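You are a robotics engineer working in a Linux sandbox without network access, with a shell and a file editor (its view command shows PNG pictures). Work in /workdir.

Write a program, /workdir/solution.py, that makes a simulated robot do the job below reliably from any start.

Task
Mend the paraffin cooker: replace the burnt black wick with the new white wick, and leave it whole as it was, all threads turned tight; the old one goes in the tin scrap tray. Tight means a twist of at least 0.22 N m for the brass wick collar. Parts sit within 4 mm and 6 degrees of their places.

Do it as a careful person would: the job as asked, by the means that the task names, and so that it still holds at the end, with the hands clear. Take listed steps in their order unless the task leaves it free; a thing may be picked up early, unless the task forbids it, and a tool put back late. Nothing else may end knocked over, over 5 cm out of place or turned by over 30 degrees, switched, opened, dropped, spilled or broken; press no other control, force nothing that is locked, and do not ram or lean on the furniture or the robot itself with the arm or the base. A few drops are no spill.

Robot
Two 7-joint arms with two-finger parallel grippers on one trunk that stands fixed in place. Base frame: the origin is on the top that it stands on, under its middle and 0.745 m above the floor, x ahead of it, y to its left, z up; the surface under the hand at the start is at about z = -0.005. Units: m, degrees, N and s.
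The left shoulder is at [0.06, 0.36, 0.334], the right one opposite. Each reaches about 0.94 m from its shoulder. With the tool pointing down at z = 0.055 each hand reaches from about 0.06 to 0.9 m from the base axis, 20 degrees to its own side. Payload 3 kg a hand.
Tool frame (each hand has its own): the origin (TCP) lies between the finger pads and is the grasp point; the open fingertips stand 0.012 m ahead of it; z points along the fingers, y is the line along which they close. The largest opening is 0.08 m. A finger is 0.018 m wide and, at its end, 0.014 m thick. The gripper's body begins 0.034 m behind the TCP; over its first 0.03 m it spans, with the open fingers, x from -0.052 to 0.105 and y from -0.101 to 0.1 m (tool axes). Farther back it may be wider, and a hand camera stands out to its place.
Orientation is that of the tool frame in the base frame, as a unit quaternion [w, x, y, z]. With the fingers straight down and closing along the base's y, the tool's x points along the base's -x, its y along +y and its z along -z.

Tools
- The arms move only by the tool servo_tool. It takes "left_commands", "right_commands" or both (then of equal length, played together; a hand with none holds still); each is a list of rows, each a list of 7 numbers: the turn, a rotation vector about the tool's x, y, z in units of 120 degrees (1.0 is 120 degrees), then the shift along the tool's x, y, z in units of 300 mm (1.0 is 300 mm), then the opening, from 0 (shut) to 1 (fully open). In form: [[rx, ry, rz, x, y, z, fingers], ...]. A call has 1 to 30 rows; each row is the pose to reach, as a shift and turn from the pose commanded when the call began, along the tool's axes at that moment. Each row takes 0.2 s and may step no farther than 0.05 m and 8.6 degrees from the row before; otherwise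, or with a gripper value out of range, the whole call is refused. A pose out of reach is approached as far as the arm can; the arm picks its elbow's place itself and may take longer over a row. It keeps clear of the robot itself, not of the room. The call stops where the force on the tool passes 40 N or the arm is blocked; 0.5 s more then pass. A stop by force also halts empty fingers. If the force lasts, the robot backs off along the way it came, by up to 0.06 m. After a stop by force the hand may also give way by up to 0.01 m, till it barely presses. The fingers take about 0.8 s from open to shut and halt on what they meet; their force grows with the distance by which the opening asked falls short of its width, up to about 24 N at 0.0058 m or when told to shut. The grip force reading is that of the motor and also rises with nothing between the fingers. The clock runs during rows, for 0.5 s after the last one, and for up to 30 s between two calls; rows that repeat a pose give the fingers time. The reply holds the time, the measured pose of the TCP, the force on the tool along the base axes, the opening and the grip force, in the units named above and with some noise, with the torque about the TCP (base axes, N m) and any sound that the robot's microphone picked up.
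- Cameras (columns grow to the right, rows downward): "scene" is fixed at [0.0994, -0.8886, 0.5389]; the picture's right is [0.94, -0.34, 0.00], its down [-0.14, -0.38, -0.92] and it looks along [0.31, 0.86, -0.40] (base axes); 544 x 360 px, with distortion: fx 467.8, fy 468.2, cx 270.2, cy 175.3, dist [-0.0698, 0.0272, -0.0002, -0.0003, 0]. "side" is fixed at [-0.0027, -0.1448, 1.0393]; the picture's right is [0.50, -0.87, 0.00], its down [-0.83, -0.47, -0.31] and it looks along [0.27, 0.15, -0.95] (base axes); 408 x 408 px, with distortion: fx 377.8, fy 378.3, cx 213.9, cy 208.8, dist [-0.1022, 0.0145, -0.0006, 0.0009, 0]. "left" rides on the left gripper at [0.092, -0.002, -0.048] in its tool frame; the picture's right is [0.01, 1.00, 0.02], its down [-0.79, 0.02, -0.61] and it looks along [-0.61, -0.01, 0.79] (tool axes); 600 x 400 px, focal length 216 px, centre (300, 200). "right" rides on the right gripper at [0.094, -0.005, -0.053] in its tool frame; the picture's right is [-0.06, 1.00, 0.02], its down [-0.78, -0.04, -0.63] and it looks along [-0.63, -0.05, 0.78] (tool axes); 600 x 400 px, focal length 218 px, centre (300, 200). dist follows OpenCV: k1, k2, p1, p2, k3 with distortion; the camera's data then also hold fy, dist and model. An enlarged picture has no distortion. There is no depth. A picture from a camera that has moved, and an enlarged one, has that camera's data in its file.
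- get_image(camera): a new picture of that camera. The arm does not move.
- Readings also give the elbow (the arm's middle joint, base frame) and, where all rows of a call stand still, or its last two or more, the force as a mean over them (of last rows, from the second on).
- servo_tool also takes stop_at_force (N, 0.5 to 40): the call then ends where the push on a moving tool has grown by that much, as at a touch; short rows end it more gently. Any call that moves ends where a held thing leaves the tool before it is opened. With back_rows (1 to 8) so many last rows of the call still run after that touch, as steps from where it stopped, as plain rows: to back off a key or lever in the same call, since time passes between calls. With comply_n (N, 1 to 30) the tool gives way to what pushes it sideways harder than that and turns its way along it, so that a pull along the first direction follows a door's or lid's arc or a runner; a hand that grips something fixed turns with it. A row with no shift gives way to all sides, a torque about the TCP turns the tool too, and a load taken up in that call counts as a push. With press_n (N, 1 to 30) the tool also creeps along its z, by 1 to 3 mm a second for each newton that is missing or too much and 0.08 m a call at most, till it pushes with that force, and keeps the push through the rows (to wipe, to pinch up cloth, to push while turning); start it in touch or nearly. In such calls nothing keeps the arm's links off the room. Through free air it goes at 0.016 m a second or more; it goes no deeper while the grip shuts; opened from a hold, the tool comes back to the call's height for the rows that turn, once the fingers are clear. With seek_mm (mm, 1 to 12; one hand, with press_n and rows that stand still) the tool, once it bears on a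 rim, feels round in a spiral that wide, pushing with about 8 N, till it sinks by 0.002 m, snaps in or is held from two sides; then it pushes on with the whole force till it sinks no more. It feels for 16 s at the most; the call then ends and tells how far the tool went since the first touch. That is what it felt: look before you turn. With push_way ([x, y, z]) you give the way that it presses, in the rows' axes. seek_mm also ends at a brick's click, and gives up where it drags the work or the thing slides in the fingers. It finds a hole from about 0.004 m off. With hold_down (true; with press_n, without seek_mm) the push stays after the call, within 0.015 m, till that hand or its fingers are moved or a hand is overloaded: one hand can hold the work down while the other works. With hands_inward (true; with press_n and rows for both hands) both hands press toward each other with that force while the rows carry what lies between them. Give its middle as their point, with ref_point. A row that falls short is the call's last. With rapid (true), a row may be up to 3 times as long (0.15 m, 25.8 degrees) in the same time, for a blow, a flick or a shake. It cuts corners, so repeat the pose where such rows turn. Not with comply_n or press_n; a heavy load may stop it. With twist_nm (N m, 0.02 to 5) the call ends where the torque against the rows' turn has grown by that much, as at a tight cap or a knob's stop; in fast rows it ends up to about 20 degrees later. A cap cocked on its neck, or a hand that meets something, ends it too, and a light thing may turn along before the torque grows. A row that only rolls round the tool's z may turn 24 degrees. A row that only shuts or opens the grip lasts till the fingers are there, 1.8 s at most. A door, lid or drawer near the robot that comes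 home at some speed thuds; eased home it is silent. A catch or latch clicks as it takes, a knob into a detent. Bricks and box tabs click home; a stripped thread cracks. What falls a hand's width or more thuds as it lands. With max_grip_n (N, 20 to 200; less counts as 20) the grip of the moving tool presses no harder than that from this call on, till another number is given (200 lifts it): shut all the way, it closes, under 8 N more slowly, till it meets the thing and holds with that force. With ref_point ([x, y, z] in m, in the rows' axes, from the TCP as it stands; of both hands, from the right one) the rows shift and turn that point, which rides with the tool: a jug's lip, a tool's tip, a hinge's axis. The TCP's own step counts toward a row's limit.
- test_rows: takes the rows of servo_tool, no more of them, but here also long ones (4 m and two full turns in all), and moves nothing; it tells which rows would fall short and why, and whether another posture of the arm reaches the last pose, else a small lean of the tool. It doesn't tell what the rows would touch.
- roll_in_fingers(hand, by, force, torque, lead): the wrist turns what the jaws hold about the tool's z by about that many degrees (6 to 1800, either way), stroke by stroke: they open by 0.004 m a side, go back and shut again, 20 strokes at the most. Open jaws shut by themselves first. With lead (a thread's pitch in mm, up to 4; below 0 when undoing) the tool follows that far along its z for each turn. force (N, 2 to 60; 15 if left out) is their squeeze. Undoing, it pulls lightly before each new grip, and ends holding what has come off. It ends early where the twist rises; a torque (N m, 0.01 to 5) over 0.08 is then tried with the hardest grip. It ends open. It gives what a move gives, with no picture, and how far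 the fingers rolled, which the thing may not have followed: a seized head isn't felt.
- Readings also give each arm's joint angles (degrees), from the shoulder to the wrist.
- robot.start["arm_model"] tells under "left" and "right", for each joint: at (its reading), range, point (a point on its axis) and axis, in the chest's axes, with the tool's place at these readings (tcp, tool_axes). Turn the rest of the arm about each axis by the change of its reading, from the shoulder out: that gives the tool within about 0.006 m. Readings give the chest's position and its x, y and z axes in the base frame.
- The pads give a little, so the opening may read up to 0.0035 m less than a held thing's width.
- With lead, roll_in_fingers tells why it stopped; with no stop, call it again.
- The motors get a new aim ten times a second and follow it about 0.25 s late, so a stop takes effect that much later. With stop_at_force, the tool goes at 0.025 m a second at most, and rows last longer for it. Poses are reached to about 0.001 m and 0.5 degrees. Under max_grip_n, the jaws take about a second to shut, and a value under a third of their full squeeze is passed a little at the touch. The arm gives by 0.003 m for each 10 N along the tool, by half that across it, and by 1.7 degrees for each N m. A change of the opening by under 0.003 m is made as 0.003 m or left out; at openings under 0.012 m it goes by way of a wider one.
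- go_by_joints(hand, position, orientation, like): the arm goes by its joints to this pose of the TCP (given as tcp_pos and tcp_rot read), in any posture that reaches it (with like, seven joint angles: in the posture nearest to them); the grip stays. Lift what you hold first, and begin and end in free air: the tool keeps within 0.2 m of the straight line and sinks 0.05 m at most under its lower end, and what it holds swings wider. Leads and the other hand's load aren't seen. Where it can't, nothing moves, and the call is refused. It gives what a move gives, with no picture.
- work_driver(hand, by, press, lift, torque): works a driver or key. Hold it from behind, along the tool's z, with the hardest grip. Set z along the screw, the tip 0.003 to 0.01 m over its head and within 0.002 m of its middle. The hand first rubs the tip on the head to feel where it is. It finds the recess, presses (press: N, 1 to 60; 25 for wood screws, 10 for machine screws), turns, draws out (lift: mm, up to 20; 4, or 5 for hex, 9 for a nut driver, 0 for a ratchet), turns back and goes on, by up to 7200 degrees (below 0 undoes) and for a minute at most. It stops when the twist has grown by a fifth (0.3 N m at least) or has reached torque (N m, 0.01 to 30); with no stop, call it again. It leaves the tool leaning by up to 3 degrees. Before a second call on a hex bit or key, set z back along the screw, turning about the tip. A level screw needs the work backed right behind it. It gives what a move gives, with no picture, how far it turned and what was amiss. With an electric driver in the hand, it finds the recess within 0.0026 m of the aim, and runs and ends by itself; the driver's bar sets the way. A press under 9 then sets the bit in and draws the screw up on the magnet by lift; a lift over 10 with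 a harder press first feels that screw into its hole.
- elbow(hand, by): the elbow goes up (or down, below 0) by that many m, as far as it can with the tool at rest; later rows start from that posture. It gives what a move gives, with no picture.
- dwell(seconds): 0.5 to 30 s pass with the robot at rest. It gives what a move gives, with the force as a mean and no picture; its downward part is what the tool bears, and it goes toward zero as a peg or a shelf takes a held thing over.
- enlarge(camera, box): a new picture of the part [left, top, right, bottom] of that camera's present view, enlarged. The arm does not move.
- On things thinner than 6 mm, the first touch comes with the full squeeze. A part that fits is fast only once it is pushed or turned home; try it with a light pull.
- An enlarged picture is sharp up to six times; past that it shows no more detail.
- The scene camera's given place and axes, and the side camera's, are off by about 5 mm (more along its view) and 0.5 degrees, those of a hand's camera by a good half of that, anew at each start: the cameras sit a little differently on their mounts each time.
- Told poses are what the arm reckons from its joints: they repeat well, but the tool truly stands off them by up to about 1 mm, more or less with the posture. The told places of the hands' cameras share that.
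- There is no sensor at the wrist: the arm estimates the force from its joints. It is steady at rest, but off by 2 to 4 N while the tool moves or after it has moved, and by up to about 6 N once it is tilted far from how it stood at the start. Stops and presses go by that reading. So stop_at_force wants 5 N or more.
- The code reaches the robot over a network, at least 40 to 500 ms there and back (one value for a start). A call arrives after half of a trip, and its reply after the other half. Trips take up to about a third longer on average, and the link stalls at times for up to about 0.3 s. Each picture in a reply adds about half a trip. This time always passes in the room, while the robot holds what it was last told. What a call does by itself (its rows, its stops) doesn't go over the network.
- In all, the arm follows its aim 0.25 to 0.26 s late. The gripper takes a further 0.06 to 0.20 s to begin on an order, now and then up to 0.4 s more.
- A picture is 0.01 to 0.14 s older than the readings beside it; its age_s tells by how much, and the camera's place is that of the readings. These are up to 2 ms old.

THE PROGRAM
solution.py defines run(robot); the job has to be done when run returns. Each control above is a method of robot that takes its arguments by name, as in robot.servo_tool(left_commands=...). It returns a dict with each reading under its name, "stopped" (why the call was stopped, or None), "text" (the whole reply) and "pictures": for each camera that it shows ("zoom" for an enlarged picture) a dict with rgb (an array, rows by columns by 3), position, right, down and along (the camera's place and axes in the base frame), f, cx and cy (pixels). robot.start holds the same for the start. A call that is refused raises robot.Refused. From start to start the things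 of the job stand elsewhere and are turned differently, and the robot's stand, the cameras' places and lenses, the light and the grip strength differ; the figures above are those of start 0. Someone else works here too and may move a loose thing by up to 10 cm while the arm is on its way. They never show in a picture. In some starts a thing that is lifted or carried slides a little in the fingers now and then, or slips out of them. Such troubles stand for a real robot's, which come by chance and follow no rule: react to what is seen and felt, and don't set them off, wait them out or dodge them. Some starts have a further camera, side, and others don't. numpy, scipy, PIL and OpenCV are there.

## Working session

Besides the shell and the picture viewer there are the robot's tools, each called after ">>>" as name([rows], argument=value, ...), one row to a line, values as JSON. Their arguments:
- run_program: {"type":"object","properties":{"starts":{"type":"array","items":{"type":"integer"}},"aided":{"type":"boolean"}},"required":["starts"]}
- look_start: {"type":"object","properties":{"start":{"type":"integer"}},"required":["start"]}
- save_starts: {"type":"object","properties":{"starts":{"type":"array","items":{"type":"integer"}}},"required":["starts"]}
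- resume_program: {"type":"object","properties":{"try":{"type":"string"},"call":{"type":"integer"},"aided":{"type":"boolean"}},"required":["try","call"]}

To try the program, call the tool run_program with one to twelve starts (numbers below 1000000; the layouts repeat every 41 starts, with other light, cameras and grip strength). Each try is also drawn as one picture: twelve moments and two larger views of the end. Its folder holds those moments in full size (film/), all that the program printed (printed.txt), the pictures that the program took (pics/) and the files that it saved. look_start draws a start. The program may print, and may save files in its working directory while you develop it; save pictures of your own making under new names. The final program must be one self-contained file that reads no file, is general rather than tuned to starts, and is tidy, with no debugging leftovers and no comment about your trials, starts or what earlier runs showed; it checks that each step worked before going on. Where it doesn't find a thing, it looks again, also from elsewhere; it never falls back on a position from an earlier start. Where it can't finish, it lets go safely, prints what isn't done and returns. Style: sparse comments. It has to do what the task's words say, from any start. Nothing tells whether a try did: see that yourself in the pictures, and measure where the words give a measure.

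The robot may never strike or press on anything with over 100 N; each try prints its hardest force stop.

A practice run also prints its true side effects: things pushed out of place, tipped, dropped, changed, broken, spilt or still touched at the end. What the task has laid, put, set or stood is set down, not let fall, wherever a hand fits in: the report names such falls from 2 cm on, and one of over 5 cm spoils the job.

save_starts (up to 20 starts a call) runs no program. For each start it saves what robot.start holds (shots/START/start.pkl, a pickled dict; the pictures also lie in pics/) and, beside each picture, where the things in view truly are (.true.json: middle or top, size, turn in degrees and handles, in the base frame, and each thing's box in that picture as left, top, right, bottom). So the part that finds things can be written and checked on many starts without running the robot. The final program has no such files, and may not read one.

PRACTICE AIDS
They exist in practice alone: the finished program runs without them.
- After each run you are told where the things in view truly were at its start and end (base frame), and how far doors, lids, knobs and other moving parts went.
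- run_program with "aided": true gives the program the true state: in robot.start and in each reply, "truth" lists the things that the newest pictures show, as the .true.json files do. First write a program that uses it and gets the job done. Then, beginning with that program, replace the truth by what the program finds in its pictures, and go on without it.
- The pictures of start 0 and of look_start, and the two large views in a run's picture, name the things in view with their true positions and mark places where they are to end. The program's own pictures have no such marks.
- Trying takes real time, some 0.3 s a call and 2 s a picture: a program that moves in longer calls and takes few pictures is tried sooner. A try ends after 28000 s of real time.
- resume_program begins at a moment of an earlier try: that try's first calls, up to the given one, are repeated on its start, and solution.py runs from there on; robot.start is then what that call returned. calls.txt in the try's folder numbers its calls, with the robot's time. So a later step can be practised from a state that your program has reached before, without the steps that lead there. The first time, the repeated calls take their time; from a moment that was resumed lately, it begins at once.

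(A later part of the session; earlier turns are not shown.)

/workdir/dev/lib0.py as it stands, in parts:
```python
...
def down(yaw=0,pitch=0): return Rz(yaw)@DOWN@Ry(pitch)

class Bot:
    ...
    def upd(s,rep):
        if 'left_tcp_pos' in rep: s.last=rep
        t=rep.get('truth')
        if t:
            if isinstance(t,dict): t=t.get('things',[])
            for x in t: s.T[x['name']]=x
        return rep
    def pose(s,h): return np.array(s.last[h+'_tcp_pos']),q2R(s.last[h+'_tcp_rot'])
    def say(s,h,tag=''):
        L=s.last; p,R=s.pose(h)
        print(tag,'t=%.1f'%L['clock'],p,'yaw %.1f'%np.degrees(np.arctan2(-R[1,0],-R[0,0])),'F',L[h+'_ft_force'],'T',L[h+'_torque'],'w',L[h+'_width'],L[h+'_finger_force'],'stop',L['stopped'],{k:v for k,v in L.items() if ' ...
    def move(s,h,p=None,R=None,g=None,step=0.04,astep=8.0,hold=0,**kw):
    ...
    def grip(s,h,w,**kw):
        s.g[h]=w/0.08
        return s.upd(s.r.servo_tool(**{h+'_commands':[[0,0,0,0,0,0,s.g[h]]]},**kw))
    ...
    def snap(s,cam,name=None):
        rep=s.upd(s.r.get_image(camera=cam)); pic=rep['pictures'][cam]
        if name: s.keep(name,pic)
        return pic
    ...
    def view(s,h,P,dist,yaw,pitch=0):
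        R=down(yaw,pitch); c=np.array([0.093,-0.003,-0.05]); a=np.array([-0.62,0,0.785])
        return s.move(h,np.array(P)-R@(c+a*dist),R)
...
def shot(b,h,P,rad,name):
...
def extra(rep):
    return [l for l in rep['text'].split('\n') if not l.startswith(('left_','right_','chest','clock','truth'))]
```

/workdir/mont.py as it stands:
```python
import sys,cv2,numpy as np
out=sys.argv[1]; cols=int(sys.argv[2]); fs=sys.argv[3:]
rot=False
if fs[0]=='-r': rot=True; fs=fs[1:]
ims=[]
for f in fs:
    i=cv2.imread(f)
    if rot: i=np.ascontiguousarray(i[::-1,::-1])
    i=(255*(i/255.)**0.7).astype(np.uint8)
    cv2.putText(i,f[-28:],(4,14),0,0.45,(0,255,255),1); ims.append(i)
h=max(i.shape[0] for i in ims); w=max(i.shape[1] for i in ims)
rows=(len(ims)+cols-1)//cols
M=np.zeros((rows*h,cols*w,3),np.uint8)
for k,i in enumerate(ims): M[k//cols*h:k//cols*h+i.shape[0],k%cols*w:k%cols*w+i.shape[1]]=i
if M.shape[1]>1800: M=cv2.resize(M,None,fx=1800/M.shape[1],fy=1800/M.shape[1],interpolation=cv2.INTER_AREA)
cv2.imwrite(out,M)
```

View /workdir/v/a.png

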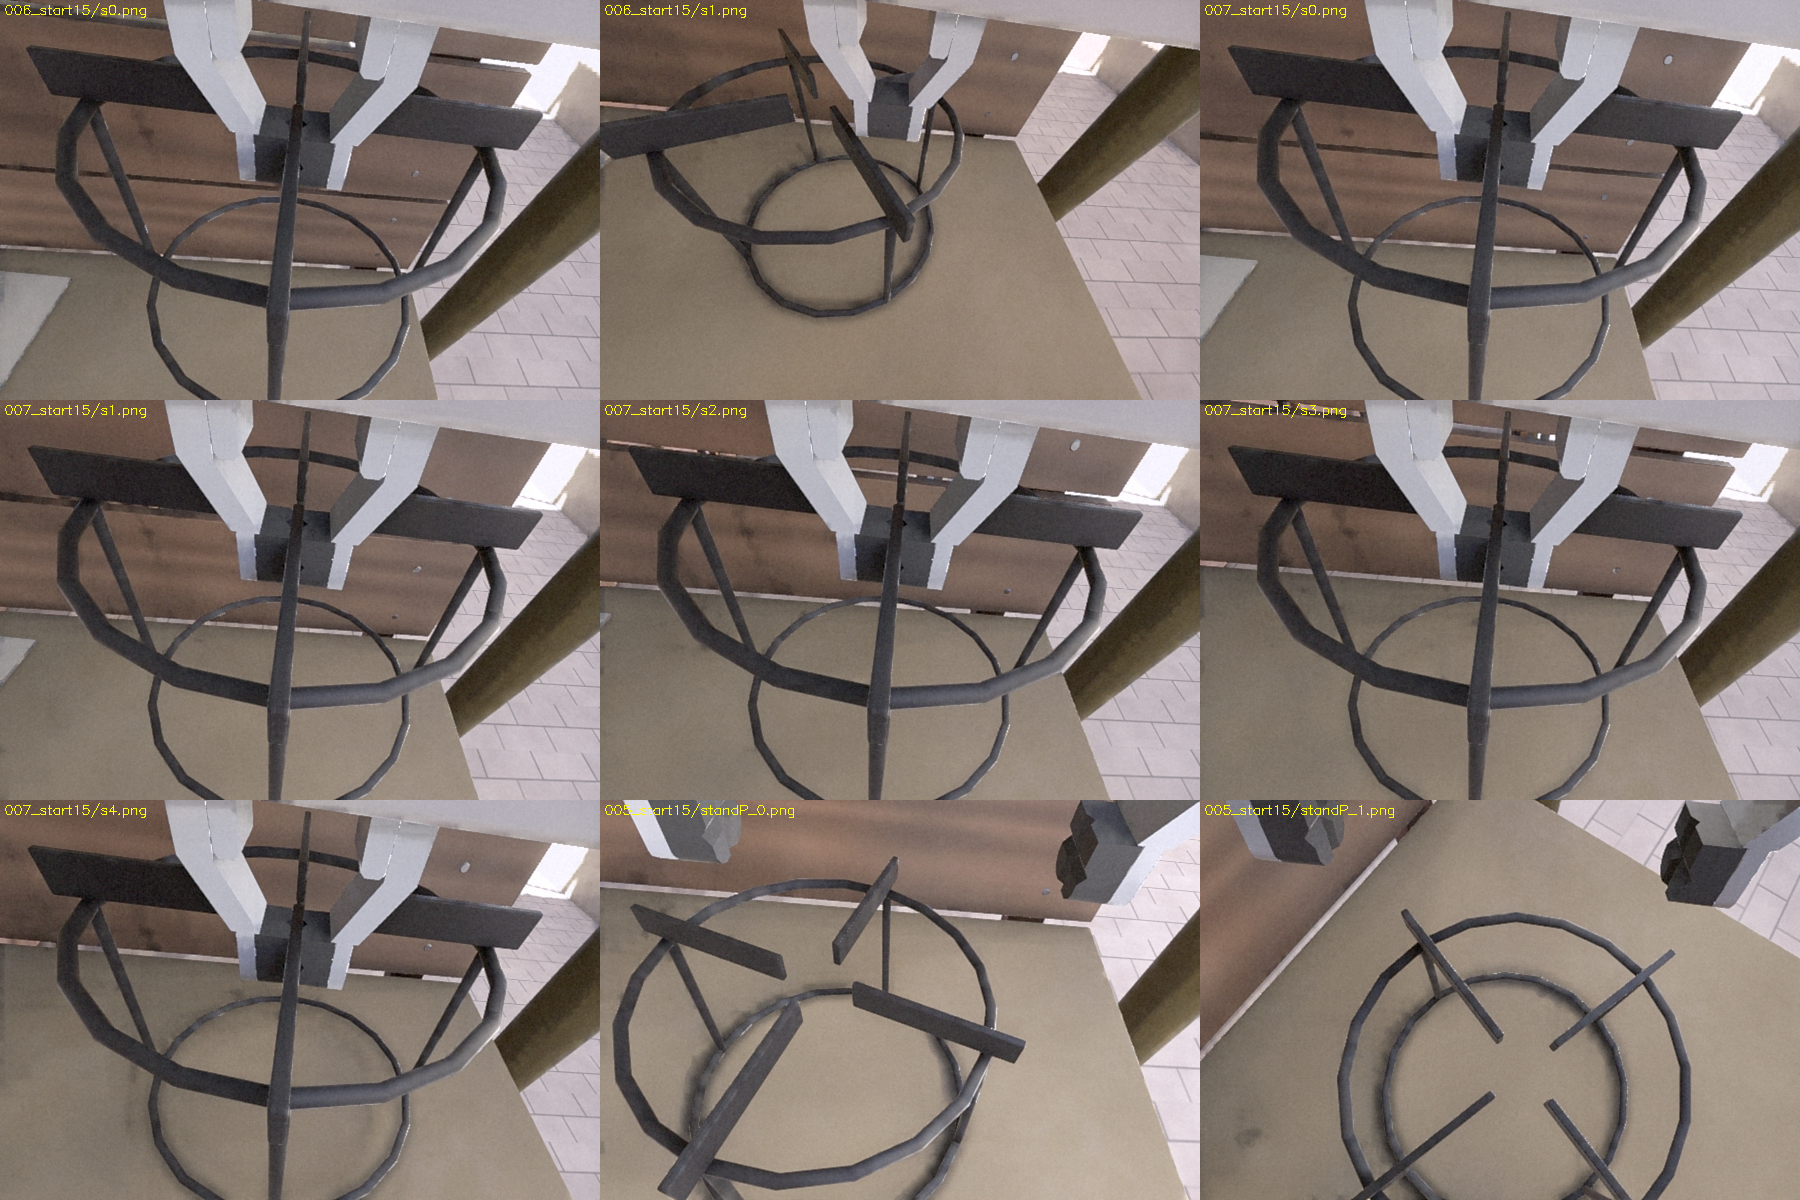

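```bash
cd /workdir && cat > dev/e5.py <<'E'
def run(robot):
    b=Bot(robot); h='right'
    C=np.array([0.396,-0.217]); s=0.98; z0=-0.004
    Z=lambda mm:z0+mm*s/1000
    def tr(*names):
        print([ (k,v.get('centre'),v['yaw'],v.get('tilt')) for k,v in b.T.items() if any(n in k for n in names)])
    def views(name,xy,z,rad,dist,zsafe,lst=((0,38),(0,0),(90,-25),(170,0))):
        for i,(yw,pt) in enumerate(lst):
            b.view(h,[*xy,z],dist*(1.25 if pt<0 else 1),yw,pt); shot(b,h,[*xy,z],rad,'%s_%d'%(name,i))
        b.move(h,[*xy,zsafe],down(20))
    b.say(h)
    for i in range(8):
        rep=b.upd(robot.roll_in_fingers(hand=h,by=-180,force=30,torque=1.0,lead=-2.0)); b.say(h); print(extra(rep))
        shot(b,h,[*C,Z(60)],0.05,'u%d'%i); tr('tank','collar','burnt')
        if b.last[h+'_finger_force']>5: break
    else:
        return
    b.g[h]=0
    p,R=b.pose(h)
    b.move(h,p+[0,0,0.05],step=0.005,stop_at_force=10); b.say(h)
    shot(b,h,b.pose(h)[0]-[0,0,0.015],0.05,'collar_g1'); tr('tank','collar','burnt')
    b.move(h,[0.48,-0.43,p[2]+0.05],down(0),step=0.02)
    b.move(h,[0.48,-0.43,0.03],down(0),step=0.015)
    b.move(h,[0.48,-0.43,0.005],down(0),step=0.002,stop_at_force=6); b.say(h)
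    b.grip(h,0.08); b.move(h,[0.48,-0.43,0.15])
    views('collarP',(0.48,-0.43),Z(10),0.04,0.17,0.2,((0,0),(0,38)))
    views('l6',C,Z(65),0.045,0.17,0.2)
    b.move(h,[*C,Z(120)],down(20),g=0.8)
    b.move(h,[*C,Z(80)],down(20),step=0.01,stop_at_force=8); b.say(h,'wick at')
    b.grip(h,0); b.say(h); shot(b,h,[*C,Z(70)],0.05,'old_g0')
    for z in (82,86,92,100,130):
        rep=b.move(h,[*C,Z(z)],step=0.004,stop_at_force=30,hold=3); b.say(h); shot(b,h,[*C,Z(z-10)],0.05,'old_g%d'%z); tr('tank','burnt')
    b.move(h,[0.53,-0.33,Z(130)],down(60),step=0.02)
    b.move(h,[0.53,-0.33,Z(40)],down(60),step=0.02)
    b.move(h,[0.53,-0.33,Z(18)],down(60),step=0.002,stop_at_force=6); b.say(h)
    b.grip(h,0.08); b.move(h,[0.5,-0.33,0.15])
    views('oldP',(0.53,-0.33),Z(15),0.04,0.17,0.2,((0,0),(60,-20)))
    views('l7',C,Z(65),0.045,0.17,0.2)
    W=np.array([0.332,-0.001])
    views('newP',W,Z(15),0.04,0.17,0.15,((50,0),(50,38),(0,-25)))
    b.move(h,[*W,Z(60)],down(20),g=0.8)
    b.move(h,[*W,Z(23)],down(20),step=0.01,stop_at_force=8)
    b.grip(h,0); b.say(h); shot(b,h,[*W,Z(13)],0.05,'new_g0')
    b.move(h,[*W,Z(125)],step=0.015); b.move(h,[*C,Z(125)],down(20),step=0.015)
    shot(b,h,[*C,Z(105)],0.05,'new_g1')
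E
cat dev/lib0.py dev/e5.py > solution.py
```

```text
(no output)
```

>>> resume_program(try="005_start15", call=160, aided=true)

```text
start 15: the program ran to its end; ended at 472 s after 88 calls; force stops 0; side effects: wick new is still touched; picture: runs/008_start15/film.png
truly, at the start (base frame, m): green paraffin cooker tank middle [0.396, -0.217, 0.04], turned -131.0 degrees; new white wick middle [0.332, -0.001, 0.011], turned -94.0 degrees; flanged outer sleeve middle [0.396, -0.217, 0.101], turned -131.0 degrees; orange burner casing middle [0.396, -0.217, 0.102], turned -131.0 degrees; flame spreader middle [0.396, -0.217, 0.142], turned -131.0 degrees; black pot stand middle [0.396, -0.217, 0.109], turned -131.0 degrees; brass wick collar middle [0.396, -0.217, 0.056], turned -131.0 degrees; tin scrap tray top [0.329, 0.154, 0.0], turned -68.0 degrees; paraffin cooker leaflet middle [0.654, -0.105, 0.123], turned -91.0 degrees; tin scrap tray middle [0.329, 0.154, 0.008], turned -68.0 degrees
truly, at the end (base frame, m): green paraffin cooker tank middle [0.393, -0.218, 0.04], turned -132.0 degrees; new white wick middle [0.396, -0.217, 0.112], turned -93.0 degrees; narrow inner sleeve middle [0.221, -0.66, 0.027], turned 148.0 degrees; flanged outer sleeve middle [0.3, -0.619, 0.03], turned 159.0 degrees; orange burner casing middle [0.421, -0.62, 0.028], turned 180.0 degrees; flame spreader middle [0.4, -0.42, 0.008], turned -152.0 degrees; black pot stand middle [0.641, -0.6, 0.06], turned 180.0 degrees; brass wick collar middle [0.471, -0.383, 0.006], turned -90.0 degrees; burnt black wick middle [0.528, -0.333, 0.011], turned -96.0 degrees; tin scrap tray top [0.329, 0.154, 0.0], turned -68.0 degrees; paraffin cooker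 leaflet middle [0.654, -0.105, 0.123], turned -91.0 degrees; tin scrap tray middle [0.329, 0.154, 0.008], turned -68.0 degrees
l held {}
['fingers rolled: -180.0', 'strokes: 2', 'stopped: it has come off its thread and is still held']
[('green paraffin cooker tank', [0.393, -0.217, 0.04], -132.0, 0), ('brass wick collar', [0.393, -0.217, 0.065], 53.0, 0), ('burnt black wick', [0.393, -0.217, 0.067], -132.0, 0)]
 t=376.9 [ 0.3922 -0.2173  0.1213] yaw -159.4 F [0.1, 0.8, -0.9] T [-0.09, -0.07, -0.03] w 0.0528 34.5 stop None {}
[('green paraffin cooker tank', [0.393, -0.217, 0.04], -132.0, 0), ('brass wick collar', [0.393, -0.217, 0.116], 53.0, 0), ('burnt black wick', [0.393, -0.217, 0.067], -132.0, 0)]
 t=387.6 [ 0.4424 -0.3221  0.1167] yaw -92.6 F [-1.2, 2.7, -0.4] T [-0.25, -0.04, 0.03] w 0.0528 34.9 stop None {}
wick at t=410.0 [ 0.3955 -0.2173  0.0743] yaw 20.3 F [0.1, 0.4, 0.3] T [0.1, -0.06, -0.01] w 0.064 0.1 stop None {}
 t=411.2 [ 0.3954 -0.217   0.0744] yaw 20.3 F [-0.4, 1.6, -0.3] T [-0.15, -0.07, 0.03] w 0.0385 34.9 stop None {}
 t=412.7 [ 0.3959 -0.2169  0.0763] yaw 20.4 F [-1.2, 2.7, -1.7] T [-0.14, -0.14, 0.12] w 0.0381 35.1 stop None {}
[('green paraffin cooker tank', [0.393, -0.218, 0.04], -132.0, 0), ('burnt black wick', [0.393, -0.218, 0.069], -135.0, 0)]
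 t=414.2 [ 0.3969 -0.2168  0.0803] yaw 20.4 F [-1.7, 1.6, -1.9] T [0.0, -0.06, 0.01] w 0.0381 35.2 stop None {}
[('green paraffin cooker tank', [0.393, -0.218, 0.04], -132.0, 0), ('burnt black wick', [0.394, -0.218, 0.073], -135.0, 0)]
 t=415.9 [ 0.3959 -0.2176  0.0858] yaw 20.3 F [0.8, 1.5, -2.9] T [-0.18, -0.12, -0.05] w 0.0381 34.8 stop None {}
[('green paraffin cooker tank', [0.393, -0.218, 0.04], -132.0, 0), ('burnt black wick', [0.393, -0.219, 0.078], -135.0, 0)]
 t=417.7 [ 0.3958 -0.2176  0.0944] yaw 20.3 F [0.0, 0.8, -1.4] T [-0.08, -0.01, -0.01] w 0.0381 34.4 stop None {}
[('green paraffin cooker tank', [0.393, -0.218, 0.04], -132.0, 0), ('burnt black wick', [0.393, -0.219, 0.087], -135.0, 0)]
 t=420.6 [ 0.3957 -0.2163  0.1236] yaw 20.3 F [-1.1, 0.8, -0.6] T [-0.11, -0.07, 0.17] w 0.0381 35.2 stop None {}
[('green paraffin cooker tank', [0.393, -0.218, 0.04], -132.0, 0), ('burnt black wick', [0.393, -0.218, 0.116], -135.0, 0)]
 t=427.5 [ 0.5296 -0.3301  0.0184] yaw 59.9 F [0.0, 1.9, 1.4] T [-0.17, -0.03, -0.02] w 0.0381 35.4 stop stopped in row 11 (right hand): the force on the tool changed by as much as was asked; the commanded pose now lies on the row's line, as far along as the tool got {}
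 t=465.1 [ 0.3319 -0.0019  0.0185] yaw 20.0 F [-0.2, 0.9, 0.0] T [-0.15, -0.09, 0.0] w 0.0381 34.9 stop None {}
```

```bash
cd /workdir; cat $(ls -d runs/* | tail -1)/printed.txt | cut -c1-400 | head -150
```

```text
 t=241.1 [ 0.3966 -0.2169  0.0613] yaw 20.3 F [-0.4, 3.2, 0.6] T [-0.35, -0.15, -0.02] w 0.0798 0.1 stop None {}
 t=258.3 [ 0.3954 -0.2171  0.0616] yaw -160.8 F [0.9, 0.8, 0.0] T [-0.01, 0.08, 0.05] w 0.0679 0.0 stop None {}
['fingers rolled: -180.0', 'strokes: 2']
[('green paraffin cooker tank', [0.396, -0.217, 0.04], -131.0, 0), ('brass wick collar', [0.396, -0.217, 0.057], 50.0, 0), ('burnt black wick', [0.396, -0.217, 0.067], -131.0, 0)]
 t=277.7 [ 0.3955 -0.2169  0.0628] yaw -160.3 F [-1.0, 1.3, -0.4] T [-0.23, -0.1, -0.08] w 0.0668 0.0 stop None {}
['fingers rolled: -180.0', 'strokes: 2']
[('green paraffin cooker tank', [0.396, -0.216, 0.04], -131.0, 0), ('brass wick collar', [0.396, -0.216, 0.058], -128.0, 0), ('burnt black wick', [0.396, -0.217, 0.067], -131.0, 0)]
 t=297.6 [ 0.3938 -0.2173  0.064 ] yaw -160.0 F [-0.2, 1.0, 0.0] T [-0.18, 0.0, -0.15] w 0.0668 0.1 stop None {}
['fingers rolled: -180.0', 'strokes: 2']
[('green paraffin cooker tank', [0.394, -0.217, 0.04], -131.0, 0), ('brass wick collar', [0.394, -0.217, 0.058], 52.0, 0), ('burnt black wick', [0.394, -0.217, 0.067], -131.0, 0)]
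 t=317.3 [ 0.3926 -0.2171  0.0644] yaw -160.0 F [-0.2, 0.8, -0.3] T [-0.11, -0.15, 0.08] w 0.0679 0.1 stop None {}
['fingers rolled: -180.0', 'strokes: 2']
[('green paraffin cooker tank', [0.393, -0.217, 0.04], -132.0, 0), ('brass wick collar', [0.393, -0.217, 0.059], -128.0, 0), ('burnt black wick', [0.393, -0.217, 0.067], -132.0, 0)]
 t=336.8 [ 0.3923 -0.2173  0.065 ] yaw -159.9 F [-0.1, 2.5, -0.6] T [-0.3, -0.03, -0.06] w 0.0668 0.1 stop None {}
['fingers rolled: -180.0', 'strokes: 2']
[('green paraffin cooker tank', [0.393, -0.217, 0.04], -132.0, 0), ('brass wick collar', [0.393, -0.217, 0.06], 53.0, 0), ('burnt black wick', [0.393, -0.217, 0.067], -132.0, 0)]
 t=356.5 [ 0.3929 -0.2172  0.0655] yaw -159.6 F [-0.2, 0.8, -0.5] T [-0.1, -0.1, -0.14] w 0.0668 0.1 stop None {}
['fingers rolled: -180.0', 'strokes: 2']
[('green paraffin cooker tank', [0.393, -0.217, 0.04], -132.0, 0), ('brass wick collar', [0.393, -0.217, 0.061], -127.0, 0), ('burnt black wick', [0.393, -0.217, 0.067], -132.0, 0)]
 t=374.0 [ 0.3926 -0.2177  0.0707] yaw -159.5 F [-2.1, 0.4, -2.0] T [-0.01, -0.26, -0.02] w 0.0528 27.3 stop it has come off its thread and is still held {}
['fingers rolled: -180.0', 'strokes: 2', 'stopped: it has come off its thread and is still held']
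[('green paraffin cooker tank', [0.393, -0.217, 0.04], -132.0, 0), ('brass wick collar', [0.393, -0.217, 0.065], 53.0, 0), ('burnt black wick', [0.393, -0.217, 0.067], -132.0, 0)]
 t=376.9 [ 0.3922 -0.2173  0.1213] yaw -159.4 F [0.1, 0.8, -0.9] T [-0.09, -0.07, -0.03] w 0.0528 34.5 stop None {}
[('green paraffin cooker tank', [0.393, -0.217, 0.04], -132.0, 0), ('brass wick collar', [0.393, -0.217, 0.116], 53.0, 0), ('burnt black wick', [0.393, -0.217, 0.067], -132.0, 0)]
 t=387.6 [ 0.4424 -0.3221  0.1167] yaw -92.6 F [-1.2, 2.7, -0.4] T [-0.25, -0.04, 0.03] w 0.0528 34.9 stop None {}
wick at t=410.0 [ 0.3955 -0.2173  0.0743] yaw 20.3 F [0.1, 0.4, 0.3] T [0.1, -0.06, -0.01] w 0.064 0.1 stop None {}
 t=411.2 [ 0.3954 -0.217   0.0744] yaw 20.3 F [-0.4, 1.6, -0.3] T [-0.15, -0.07, 0.03] w 0.0385 34.9 stop None {}
 t=412.7 [ 0.3959 -0.2169  0.0763] yaw 20.4 F [-1.2, 2.7, -1.7] T [-0.14, -0.14, 0.12] w 0.0381 35.1 stop None {}
[('green paraffin cooker tank', [0.393, -0.218, 0.04], -132.0, 0), ('burnt black wick', [0.393, -0.218, 0.069], -135.0, 0)]
 t=414.2 [ 0.3969 -0.2168  0.0803] yaw 20.4 F [-1.7, 1.6, -1.9] T [0.0, -0.06, 0.01] w 0.0381 35.2 stop None {}
[('green paraffin cooker tank', [0.393, -0.218, 0.04], -132.0, 0), ('burnt black wick', [0.394, -0.218, 0.073], -135.0, 0)]
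 t=415.9 [ 0.3959 -0.2176  0.0858] yaw 20.3 F [0.8, 1.5, -2.9] T [-0.18, -0.12, -0.05] w 0.0381 34.8 stop None {}
[('green paraffin cooker tank', [0.393, -0.218, 0.04], -132.0, 0), ('burnt black wick', [0.393, -0.219, 0.078], -135.0, 0)]
 t=417.7 [ 0.3958 -0.2176  0.0944] yaw 20.3 F [0.0, 0.8, -1.4] T [-0.08, -0.01, -0.01] w 0.0381 34.4 stop None {}
[('green paraffin cooker tank', [0.393, -0.218, 0.04], -132.0, 0), ('burnt black wick', [0.393, -0.219, 0.087], -135.0, 0)]
 t=420.6 [ 0.3957 -0.2163  0.1236] yaw 20.3 F [-1.1, 0.8, -0.6] T [-0.11, -0.07, 0.17] w 0.0381 35.2 stop None {}
[('green paraffin cooker tank', [0.393, -0.218, 0.04], -132.0, 0), ('burnt black wick', [0.393, -0.218, 0.116], -135.0, 0)]
 t=427.5 [ 0.5296 -0.3301  0.0184] yaw 59.9 F [0.0, 1.9, 1.4] T [-0.17, -0.03, -0.02] w 0.0381 35.4 stop stopped in row 11 (right hand): the force on the tool changed by as much as was asked; the commanded pose now lies on the row's line, as far along as the tool got {}
 t=465.1 [ 0.3319 -0.0019  0.0185] yaw 20.0 F [-0.2, 0.9, 0.0] T [-0.15, -0.09, 0.0] w 0.0381 34.9 stop None {}
```

```bash
cd /workdir/runs/008_start15 && python3 ../../mont.py ../../v/a.png 4 -r u0.png u5.png u6.png collar_g1.png l6_?.png l7_?.png old_g0.png old_g130.png oldP_?.png newP_?.png new_g1.png; tail -3 calls.txt
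```

```text
246 468.0 s servo_tool
247 471.7 s servo_tool
248 471.8 s enlarge
```

View /workdir/v/a.png

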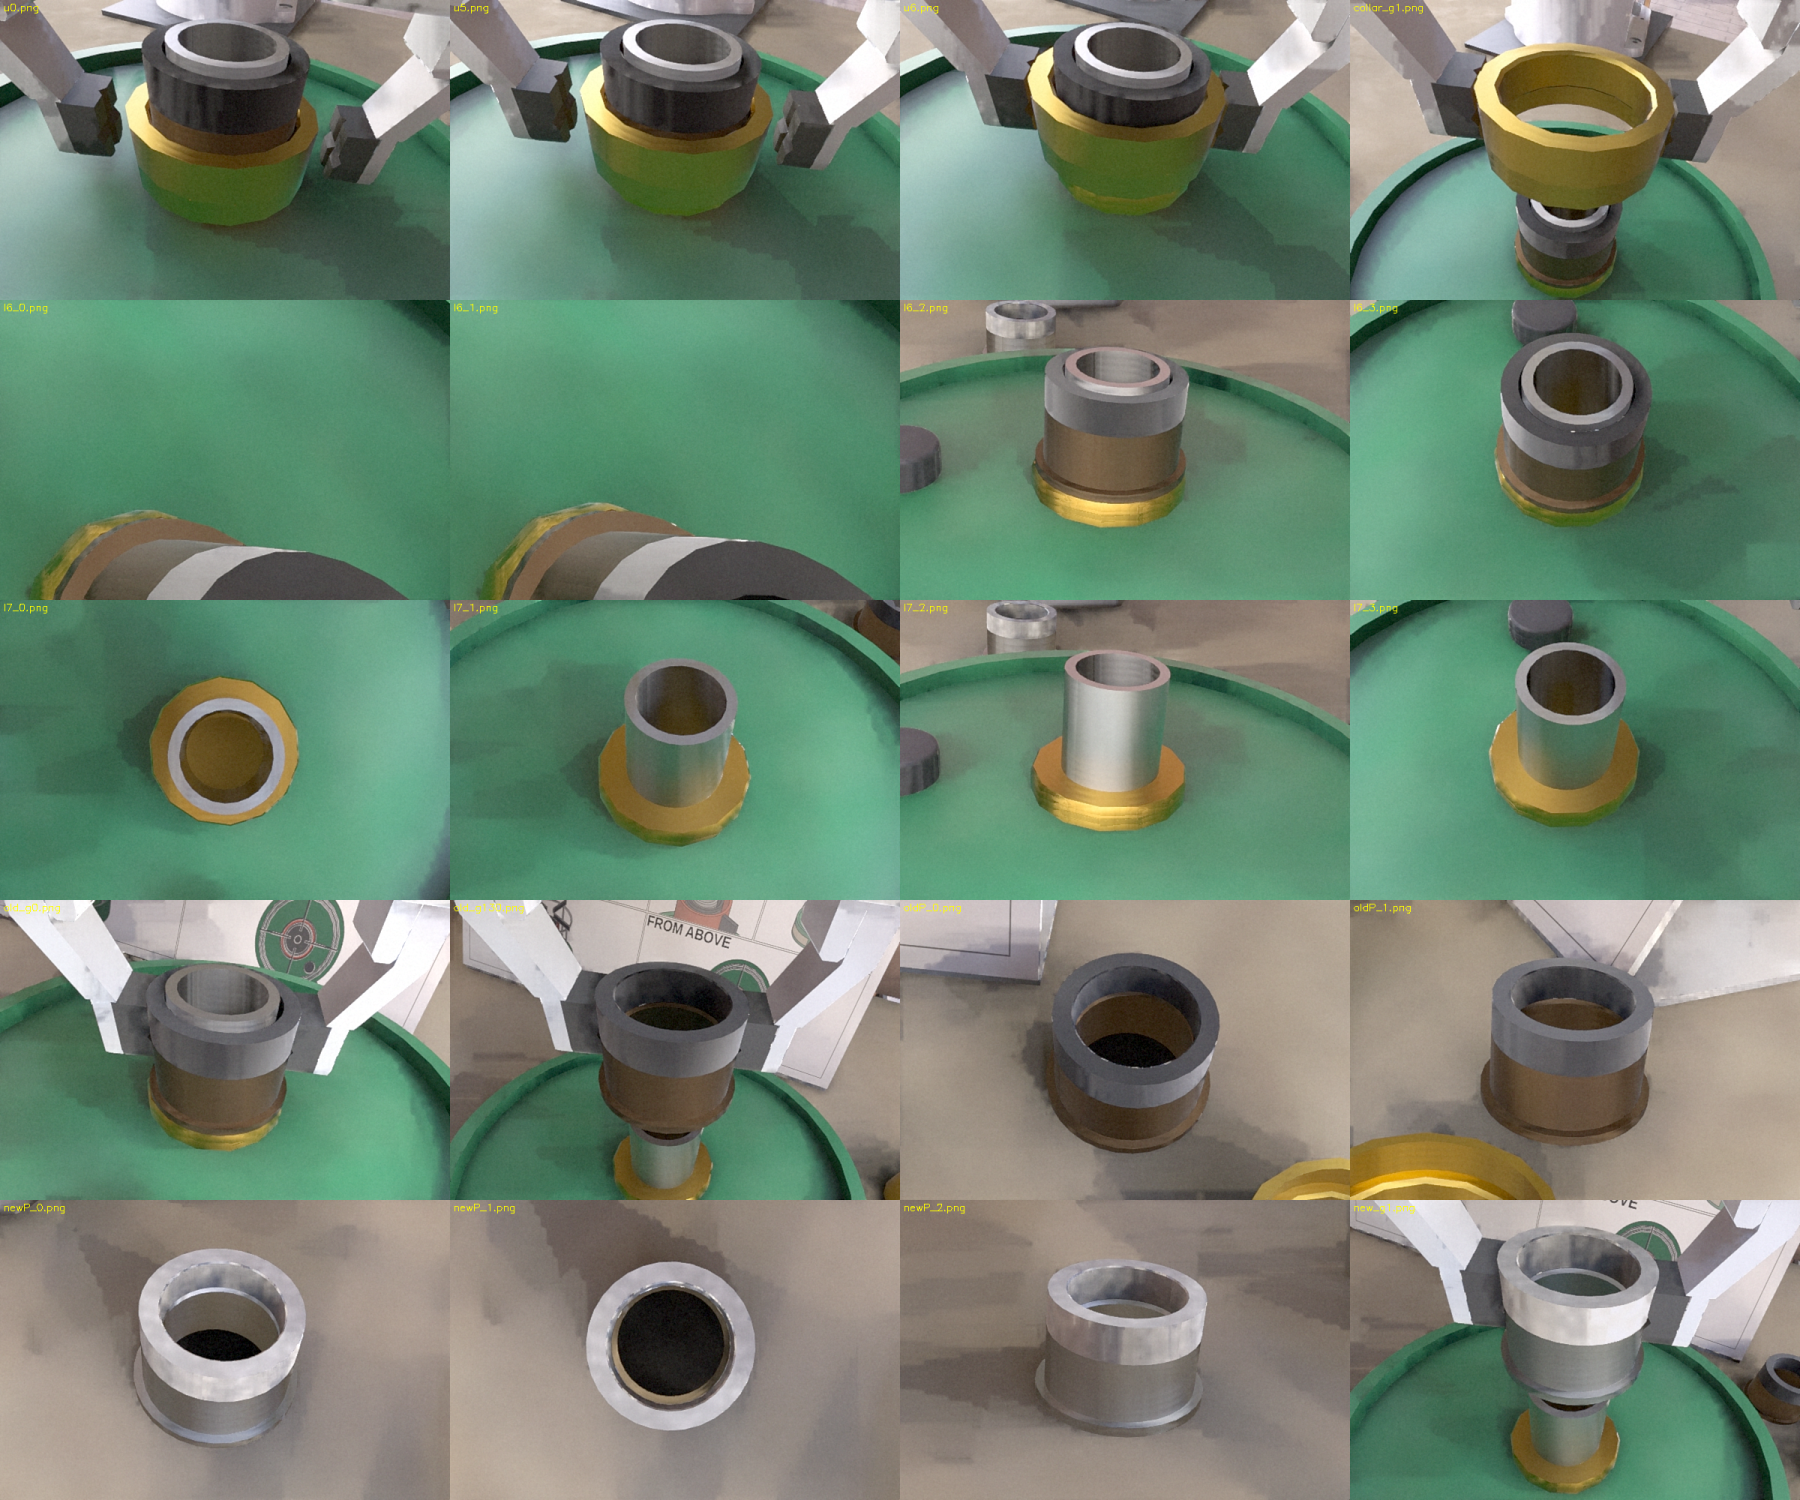

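```bash
cd /workdir && cat > dev/e6.py <<'E'
def run(robot):
    b=Bot(robot); h='right'
    b.snap(h); b.snap('scene')
    t=b.T['green paraffin cooker tank']; C=np.array(t['centre'][:2]); s=0.98; z0=-0.004
    Z=lambda mm:z0+mm*s/1000
    def tr(*names):
        print([ (k,v.get('centre'),v['yaw'],v.get('tilt')) for k,v in b.T.items() if any(n in k for n in names)])
    tr('tank','collar','wick')
    for off in (0.004,0.003,0.002,0.001,0):
        P=C+[0,off]
        b.move(h,[*P,Z(119)],down(20),step=0.005,hold=1)
        rep=b.move(h,[*P,Z(105)],down(20),step=0.002,stop_at_force=6); b.say(h,'off %.3f'%off); shot(b,h,[*C,Z(90)],0.05,'ins%d'%(off*1000)); tr('tank','new')
        if not rep['stopped']: break
    b.move(h,[*C,Z(104)],down(20))
    rep=b.move(h,[*C,Z(76)],down(20),step=0.002,stop_at_force=6); b.say(h,'seat')
    b.grip(h,0.06); b.move(h,[*C,Z(140)],g=1); shot(b,h,[*C,Z(70)],0.05,'seated'); tr('tank','new')
    K=np.array(b.T['brass wick collar']['centre'][:2])
    b.move(h,[*K,Z(140)],down(0))
    b.view(h,[*K,Z(10)],0.17,0,0); shot(b,h,[*K,Z(10)],0.04,'collarP_0')
    b.view(h,[*K,Z(10)],0.17,0,38); shot(b,h,[*K,Z(10)],0.04,'collarP_1')
    b.move(h,[*K,Z(60)],down(0))
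    b.move(h,[*K,Z(15)],down(0),step=0.01,stop_at_force=8); b.grip(h,0); b.say(h,'collar'); shot(b,h,[*K,Z(10)],0.05,'collar_g0')
    b.move(h,[*K,Z(115)],step=0.015); b.move(h,[*C,Z(115)],down(20),step=0.015,hold=1); shot(b,h,[*C,Z(100)],0.05,'collar_g2'); tr('tank','collar')
    rep=b.move(h,[*C,Z(62)],down(20),step=0.003,stop_at_force=6); b.say(h,'collar seat'); shot(b,h,[*C,Z(65)],0.05,'collar_g3'); tr('tank','collar')
    for i in range(5):
        rep=b.upd(robot.roll_in_fingers(hand=h,by=360,force=30,torque=0.35,lead=1.5)); b.say(h); print(extra(rep))
        shot(b,h,[*C,Z(60)],0.05,'t%d'%i); tr('tank','collar','new')
        if rep['stopped']: break
E
cat dev/lib0.py dev/e6.py > solution.py
```

```text
(no output)
```

>>> resume_program(try="008_start15", call=248, aided=true)

```text
start 15: the program ran to its end; ended at 521 s after 27 calls; force stops 2, the hardest at 44 N; side effects: the hand isn't clear of wick collar; picture: runs/009_start15/film.png
truly, at the start (base frame, m): green paraffin cooker tank middle [0.396, -0.217, 0.04], turned -131.0 degrees; new white wick middle [0.332, -0.001, 0.011], turned -94.0 degrees; flanged outer sleeve middle [0.396, -0.217, 0.101], turned -131.0 degrees; orange burner casing middle [0.396, -0.217, 0.102], turned -131.0 degrees; flame spreader middle [0.396, -0.217, 0.142], turned -131.0 degrees; black pot stand middle [0.396, -0.217, 0.109], turned -131.0 degrees; brass wick collar middle [0.396, -0.217, 0.056], turned -131.0 degrees; tin scrap tray top [0.329, 0.154, 0.0], turned -68.0 degrees; paraffin cooker leaflet middle [0.654, -0.105, 0.123], turned -91.0 degrees; tin scrap tray middle [0.329, 0.154, 0.008], turned -68.0 degrees
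truly, at the end (base frame, m): green paraffin cooker tank middle [0.401, -0.24, 0.04], turned -132.0 degrees; new white wick middle [0.33, -0.001, 0.011], turned -93.0 degrees; narrow inner sleeve middle [0.221, -0.66, 0.027], turned 148.0 degrees; flanged outer sleeve middle [0.3, -0.619, 0.03], turned 159.0 degrees; orange burner casing middle [0.421, -0.62, 0.028], turned 180.0 degrees; flame spreader middle [0.4, -0.42, 0.008], turned -152.0 degrees; black pot stand middle [0.641, -0.6, 0.06], turned 180.0 degrees; brass wick collar middle [0.401, -0.219, 0.073], turned 147.0 degrees; burnt black wick middle [0.528, -0.333, 0.011], turned -96.0 degrees; tin scrap tray top [0.329, 0.154, 0.0], turned -68.0 degrees; paraffin cooker leaflet middle [0.654, -0.105, 0.123], turned -91.0 degrees; tin scrap tray middle [0.329, 0.154, 0.008], turned -68.0 degrees
[('green paraffin cooker tank', [0.398, -0.228, 0.04], -132.0, 0), ('new white wick', [0.33, -0.001, 0.011], -93.0, 0), ('brass wick collar', [0.471, -0.383, 0.006], -90.0, 180), ('burnt black wick', [0.528, -0.333, 0.011], -96.0, 0)]
off 0.004 t=475.6 [ 0.3979 -0.2244  0.099 ] yaw 20.0 F [-0.5, 0.3, 0.2] T [-0.05, -0.11, -0.07] w 0.0 26.9 stop None {}
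[('green paraffin cooker tank', [0.4, -0.239, 0.04], -132.0, 0), ('new white wick', [0.33, -0.001, 0.011], -93.0, 0)]
seat t=477.7 [ 0.3989 -0.2279  0.0955] yaw 20.0 F [-1.9, -0.3, 0.4] T [0.02, -0.05, 0.09] w 0.0 26.8 stop stopped in row 3 (right hand): the force on the tool passed its limit at 44 N (the readings are from after the stop); the commanded pose is now the measured one {}
[('green paraffin cooker tank', [0.4, -0.239, 0.04], -132.0, 0), ('new white wick', [0.33, -0.001, 0.011], -93.0, 0)]
collar t=491.5 [ 0.4711 -0.3823  0.0158] yaw -0.3 F [-0.2, -0.3, 1.2] T [0.09, 0.02, 0.1] w 0.0539 34.2 stop None {}
[('green paraffin cooker tank', [0.4, -0.239, 0.04], -132.0, 0), ('brass wick collar', [0.397, -0.228, 0.097], -69.0, 180)]
collar seat t=498.2 [ 0.398  -0.2286  0.1031] yaw 20.3 F [-1.9, 0.9, -0.3] T [-0.12, -0.24, 0.01] w 0.0539 35.5 stop stopped in row 4 (right hand): the force on the tool changed by as much as was asked; the commanded pose now lies on the row's line, as far along as the tool got {}
[('green paraffin cooker tank', [0.4, -0.239, 0.04], -132.0, 0), ('brass wick collar', [0.398, -0.229, 0.093], -69.0, 179)]
 t=521.2 [ 0.3964 -0.2273  0.1135] yaw 59.9 F [-1.3, 2.3, 0.3] T [-0.11, -0.22, 0.1] w 0.0 27.5 stop the grip shut on nothing {}
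['stops so far: 2, the hardest at 44 N', 'fingers rolled: 140.0', 'strokes: 2', 'stopped: the grip shut on nothing']
[('green paraffin cooker tank', [0.401, -0.24, 0.04], -132.0, 0), ('new white wick', [0.33, -0.001, 0.011], -93.0, 0), ('brass wick collar', [0.401, -0.219, 0.073], 147.0, 120)]
```

```bash
cd /workdir; cat $(ls -d runs/* | tail -1)/printed.txt | cut -c1-400 | head -150; tail -12 $(ls -d runs/* | tail -1)/calls.txt
```

```text
[('green paraffin cooker tank', [0.398, -0.228, 0.04], -132.0, 0), ('new white wick', [0.33, -0.001, 0.011], -93.0, 0), ('brass wick collar', [0.471, -0.383, 0.006], -90.0, 180), ('burnt black wick', [0.528, -0.333, 0.011], -96.0, 0)]
off 0.004 t=475.6 [ 0.3979 -0.2244  0.099 ] yaw 20.0 F [-0.5, 0.3, 0.2] T [-0.05, -0.11, -0.07] w 0.0 26.9 stop None {}
[('green paraffin cooker tank', [0.4, -0.239, 0.04], -132.0, 0), ('new white wick', [0.33, -0.001, 0.011], -93.0, 0)]
seat t=477.7 [ 0.3989 -0.2279  0.0955] yaw 20.0 F [-1.9, -0.3, 0.4] T [0.02, -0.05, 0.09] w 0.0 26.8 stop stopped in row 3 (right hand): the force on the tool passed its limit at 44 N (the readings are from after the stop); the commanded pose is now the measured one {}
[('green paraffin cooker tank', [0.4, -0.239, 0.04], -132.0, 0), ('new white wick', [0.33, -0.001, 0.011], -93.0, 0)]
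collar t=491.5 [ 0.4711 -0.3823  0.0158] yaw -0.3 F [-0.2, -0.3, 1.2] T [0.09, 0.02, 0.1] w 0.0539 34.2 stop None {}
[('green paraffin cooker tank', [0.4, -0.239, 0.04], -132.0, 0), ('brass wick collar', [0.397, -0.228, 0.097], -69.0, 180)]
collar seat t=498.2 [ 0.398  -0.2286  0.1031] yaw 20.3 F [-1.9, 0.9, -0.3] T [-0.12, -0.24, 0.01] w 0.0539 35.5 stop stopped in row 4 (right hand): the force on the tool changed by as much as was asked; the commanded pose now lies on the row's line, as far along as the tool got {}
[('green paraffin cooker tank', [0.4, -0.239, 0.04], -132.0, 0), ('brass wick collar', [0.398, -0.229, 0.093], -69.0, 179)]
 t=521.2 [ 0.3964 -0.2273  0.1135] yaw 59.9 F [-1.3, 2.3, 0.3] T [-0.11, -0.22, 0.1] w 0.0 27.5 stop the grip shut on nothing {}
['stops so far: 2, the hardest at 44 N', 'fingers rolled: 140.0', 'strokes: 2', 'stopped: the grip shut on nothing']
[('green paraffin cooker tank', [0.401, -0.24, 0.04], -132.0, 0), ('new white wick', [0.33, -0.001, 0.011], -93.0, 0), ('brass wick collar', [0.401, -0.219, 0.073], 147.0, 120)]
264 484.9 s enlarge
265 487.3 s servo_tool
266 489.8 s servo_tool
267 491.5 s servo_tool
268 491.6 s enlarge
269 493.6 s servo_tool
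270 496.8 s servo_tool
271 496.8 s enlarge
272 498.2 s servo_tool
273 498.2 s enlarge
274 521.2 s roll_in_fingers
275 521.2 s enlarge
```

```bash
cd /workdir && cat > dev/e7.py <<'E'
def run(robot):
    b=Bot(robot); h='right'
    b.snap(h)
    t=b.T['green paraffin cooker tank']; C=np.array(t['centre'][:2]); s=0.98; z0=-0.004
    Z=lambda mm:z0+mm*s/1000
    def tr(*names):
        shot(b,h,[*C,Z(60)],0.05,'t%d'%b.n)
        print('    ',[ (k[-6:],v.get('centre'),v['yaw'],v.get('tilt')) for k,v in b.T.items() if any(n in k for n in names)])
    def roll(a,step,g,hold=0,**kw):
        n=int(np.ceil(abs(a)/step))
        rows=[[0,0,a*k/n/120,0,0,0,g] for k in range(1,n+1)]; rows+=[rows[-1]]*hold
        rep=b.upd(robot.servo_tool(right_commands=rows,**kw)); b.say(h,'roll %d'%a); print('    ',extra(rep)); return rep
    tr('tank','collar')
    roll(90,22,1.0)
    b.grip(h,0); b.say(h)
    for i in range(4):
        roll(-4,2,0,hold=3); tr('tank','collar')
    roll(-250,22,0); tr('tank','collar')
    roll(200,22,0); tr('tank','collar')
    for i in range(16):
        roll(7,3.5,0,hold=3); tr('tank','collar')
    roll(-100,10,0); tr('tank','collar')
    roll(130,5,0,twist_nm=0.3); tr('tank','collar')
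    roll(-130,10,0); tr('tank','collar')
    b.grip(h,0.07)
    rep=b.upd(robot.roll_in_fingers(hand=h,by=270,force=30,torque=0.3,lead=1.5)); b.say(h); print(extra(rep)); tr('tank','collar')
    rep=b.upd(robot.roll_in_fingers(hand=h,by=60,force=30,torque=0.4,lead=1.5)); b.say(h); print(extra(rep)); tr('tank','collar')
E
cat dev/lib0.py dev/e7.py > solution.py
```

```text
(no output)
```

>>> resume_program(try="005_start15", call=160, aided=true)

```text
start 15: the program ran to its end; ended at 321 s after 60 calls; force stops 0; side effects: the hand isn't clear of wick burnt; picture: runs/010_start15/film.png
truly, at the start (base frame, m): green paraffin cooker tank middle [0.396, -0.217, 0.04], turned -131.0 degrees; new white wick middle [0.332, -0.001, 0.011], turned -94.0 degrees; flanged outer sleeve middle [0.396, -0.217, 0.101], turned -131.0 degrees; orange burner casing middle [0.396, -0.217, 0.102], turned -131.0 degrees; flame spreader middle [0.396, -0.217, 0.142], turned -131.0 degrees; black pot stand middle [0.396, -0.217, 0.109], turned -131.0 degrees; brass wick collar middle [0.396, -0.217, 0.056], turned -131.0 degrees; tin scrap tray top [0.329, 0.154, 0.0], turned -68.0 degrees; paraffin cooker leaflet middle [0.654, -0.105, 0.123], turned -91.0 degrees; tin scrap tray middle [0.329, 0.154, 0.008], turned -68.0 degrees
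truly, at the end (base frame, m): green paraffin cooker tank middle [0.394, -0.213, 0.04], turned -84.0 degrees; new white wick middle [0.332, -0.001, 0.011], turned -94.0 degrees; narrow inner sleeve middle [0.221, -0.66, 0.027], turned 148.0 degrees; flanged outer sleeve middle [0.3, -0.619, 0.03], turned 159.0 degrees; orange burner casing middle [0.421, -0.62, 0.028], turned 180.0 degrees; flame spreader middle [0.4, -0.42, 0.008], turned -152.0 degrees; black pot stand middle [0.641, -0.6, 0.06], turned 180.0 degrees; brass wick collar middle [0.394, -0.213, 0.056], turned -93.0 degrees; burnt black wick middle [0.394, -0.213, 0.067], turned -84.0 degrees; tin scrap tray top [0.329, 0.154, 0.0], turned -68.0 degrees; paraffin cooker leaflet middle [0.654, -0.105, 0.123], turned -91.0 degrees; tin scrap tray middle [0.329, 0.154, 0.008], turned -68.0 degrees
  [('r tank', [0.397, -0.217, 0.04], -147.0, 0), ('collar', [0.397, -0.217, 0.056], -160.0, 0)]
roll 7 t=282.8 [ 0.3966 -0.2174  0.0607] yaw -109.0 F [-2.6, 1.6, -0.7] T [-0.32, -0.33, -0.01] w 0.0528 34.1 stop None {}
     ["right joints allow a turn about the tool's z of: [40.0, -330.0]"]
     [('r tank', [0.397, -0.217, 0.04], -154.0, 0), ('collar', [0.397, -0.217, 0.056], -167.0, 0)]
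roll 7 t=284.4 [ 0.3966 -0.2171  0.0607] yaw -115.8 F [-0.2, 1.6, -1.8] T [-0.19, -0.69, -0.3] w 0.0528 34.5 stop None {}
     ["right joints allow a turn about the tool's z of: [30.0, -340.0]"]
     [('r tank', [0.397, -0.217, 0.04], -161.0, 0), ('collar', [0.397, -0.217, 0.056], -174.0, 0)]
roll -100 t=287.1 [ 0.3965 -0.2171  0.0607] yaw -16.2 F [-0.4, 1.2, 1.5] T [-0.04, 0.1, -0.24] w 0.0528 33.9 stop None {}
     ["right joints allow a turn about the tool's z of: [130.0, -240.0]"]
     [('r tank', [0.397, -0.217, 0.04], -65.0, 0), ('collar', [0.397, -0.217, 0.056], -74.0, 0)]
roll 130 t=288.2 [ 0.3962 -0.2169  0.0607] yaw -17.6 F [-0.5, 1.8, 1.1] T [-0.15, -0.15, -0.09] w 0.0528 34.3 stop stopped in row 2 (right hand): the torque grew by the amount asked; the commanded pose is now the measured one {}
     ["right joints allow a turn about the tool's z of: [130.0, -240.0]", 'stopped in row 2 (right hand): the torque grew by the amount asked; the commanded pose is now the measured one']
     [('r tank', [0.396, -0.216, 0.04], -69.0, 0), ('collar', [0.396, -0.216, 0.056], -75.0, 0)]
roll -130 t=291.4 [ 0.3961 -0.2168  0.0611] yaw 112.6 F [0.8, 1.3, -1.4] T [-0.1, -0.09, -0.14] w 0.0528 34.3 stop None {}
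     ["right joints allow a turn about the tool's z of: [260.0, -110.0]"]
     [('r tank', [0.396, -0.216, 0.04], -69.0, 0), ('collar', [0.396, -0.216, 0.057], 55.0, 0)]
 t=308.8 [ 0.396  -0.2164  0.0607] yaw 31.9 F [0.0, 2.1, 0.6] T [-0.18, 0.1, -0.06] w 0.0668 0.0 stop the twist at the wrist rose to the torque asked for {}
['fingers rolled: 140.0', 'strokes: 3', 'stopped: the twist at the wrist rose to the torque asked for']
     [('r tank', [0.396, -0.216, 0.04], -78.0, 0), ('collar', [0.396, -0.216, 0.056], -90.0, 0)]
 t=321.2 [ 0.3961 -0.2166  0.0606] yaw 30.9 F [1.2, 1.6, -0.3] T [-0.01, 0.08, 0.15] w 0.0668 0.1 stop the twist at the wrist rose to the torque asked for {}
['fingers rolled: 2.0', 'strokes: 2', 'stopped: the twist at the wrist rose to the torque asked for']
     [('r tank', [0.394, -0.213, 0.04], -84.0, 0), ('collar', [0.394, -0.213, 0.056], -93.0, 0)]
```

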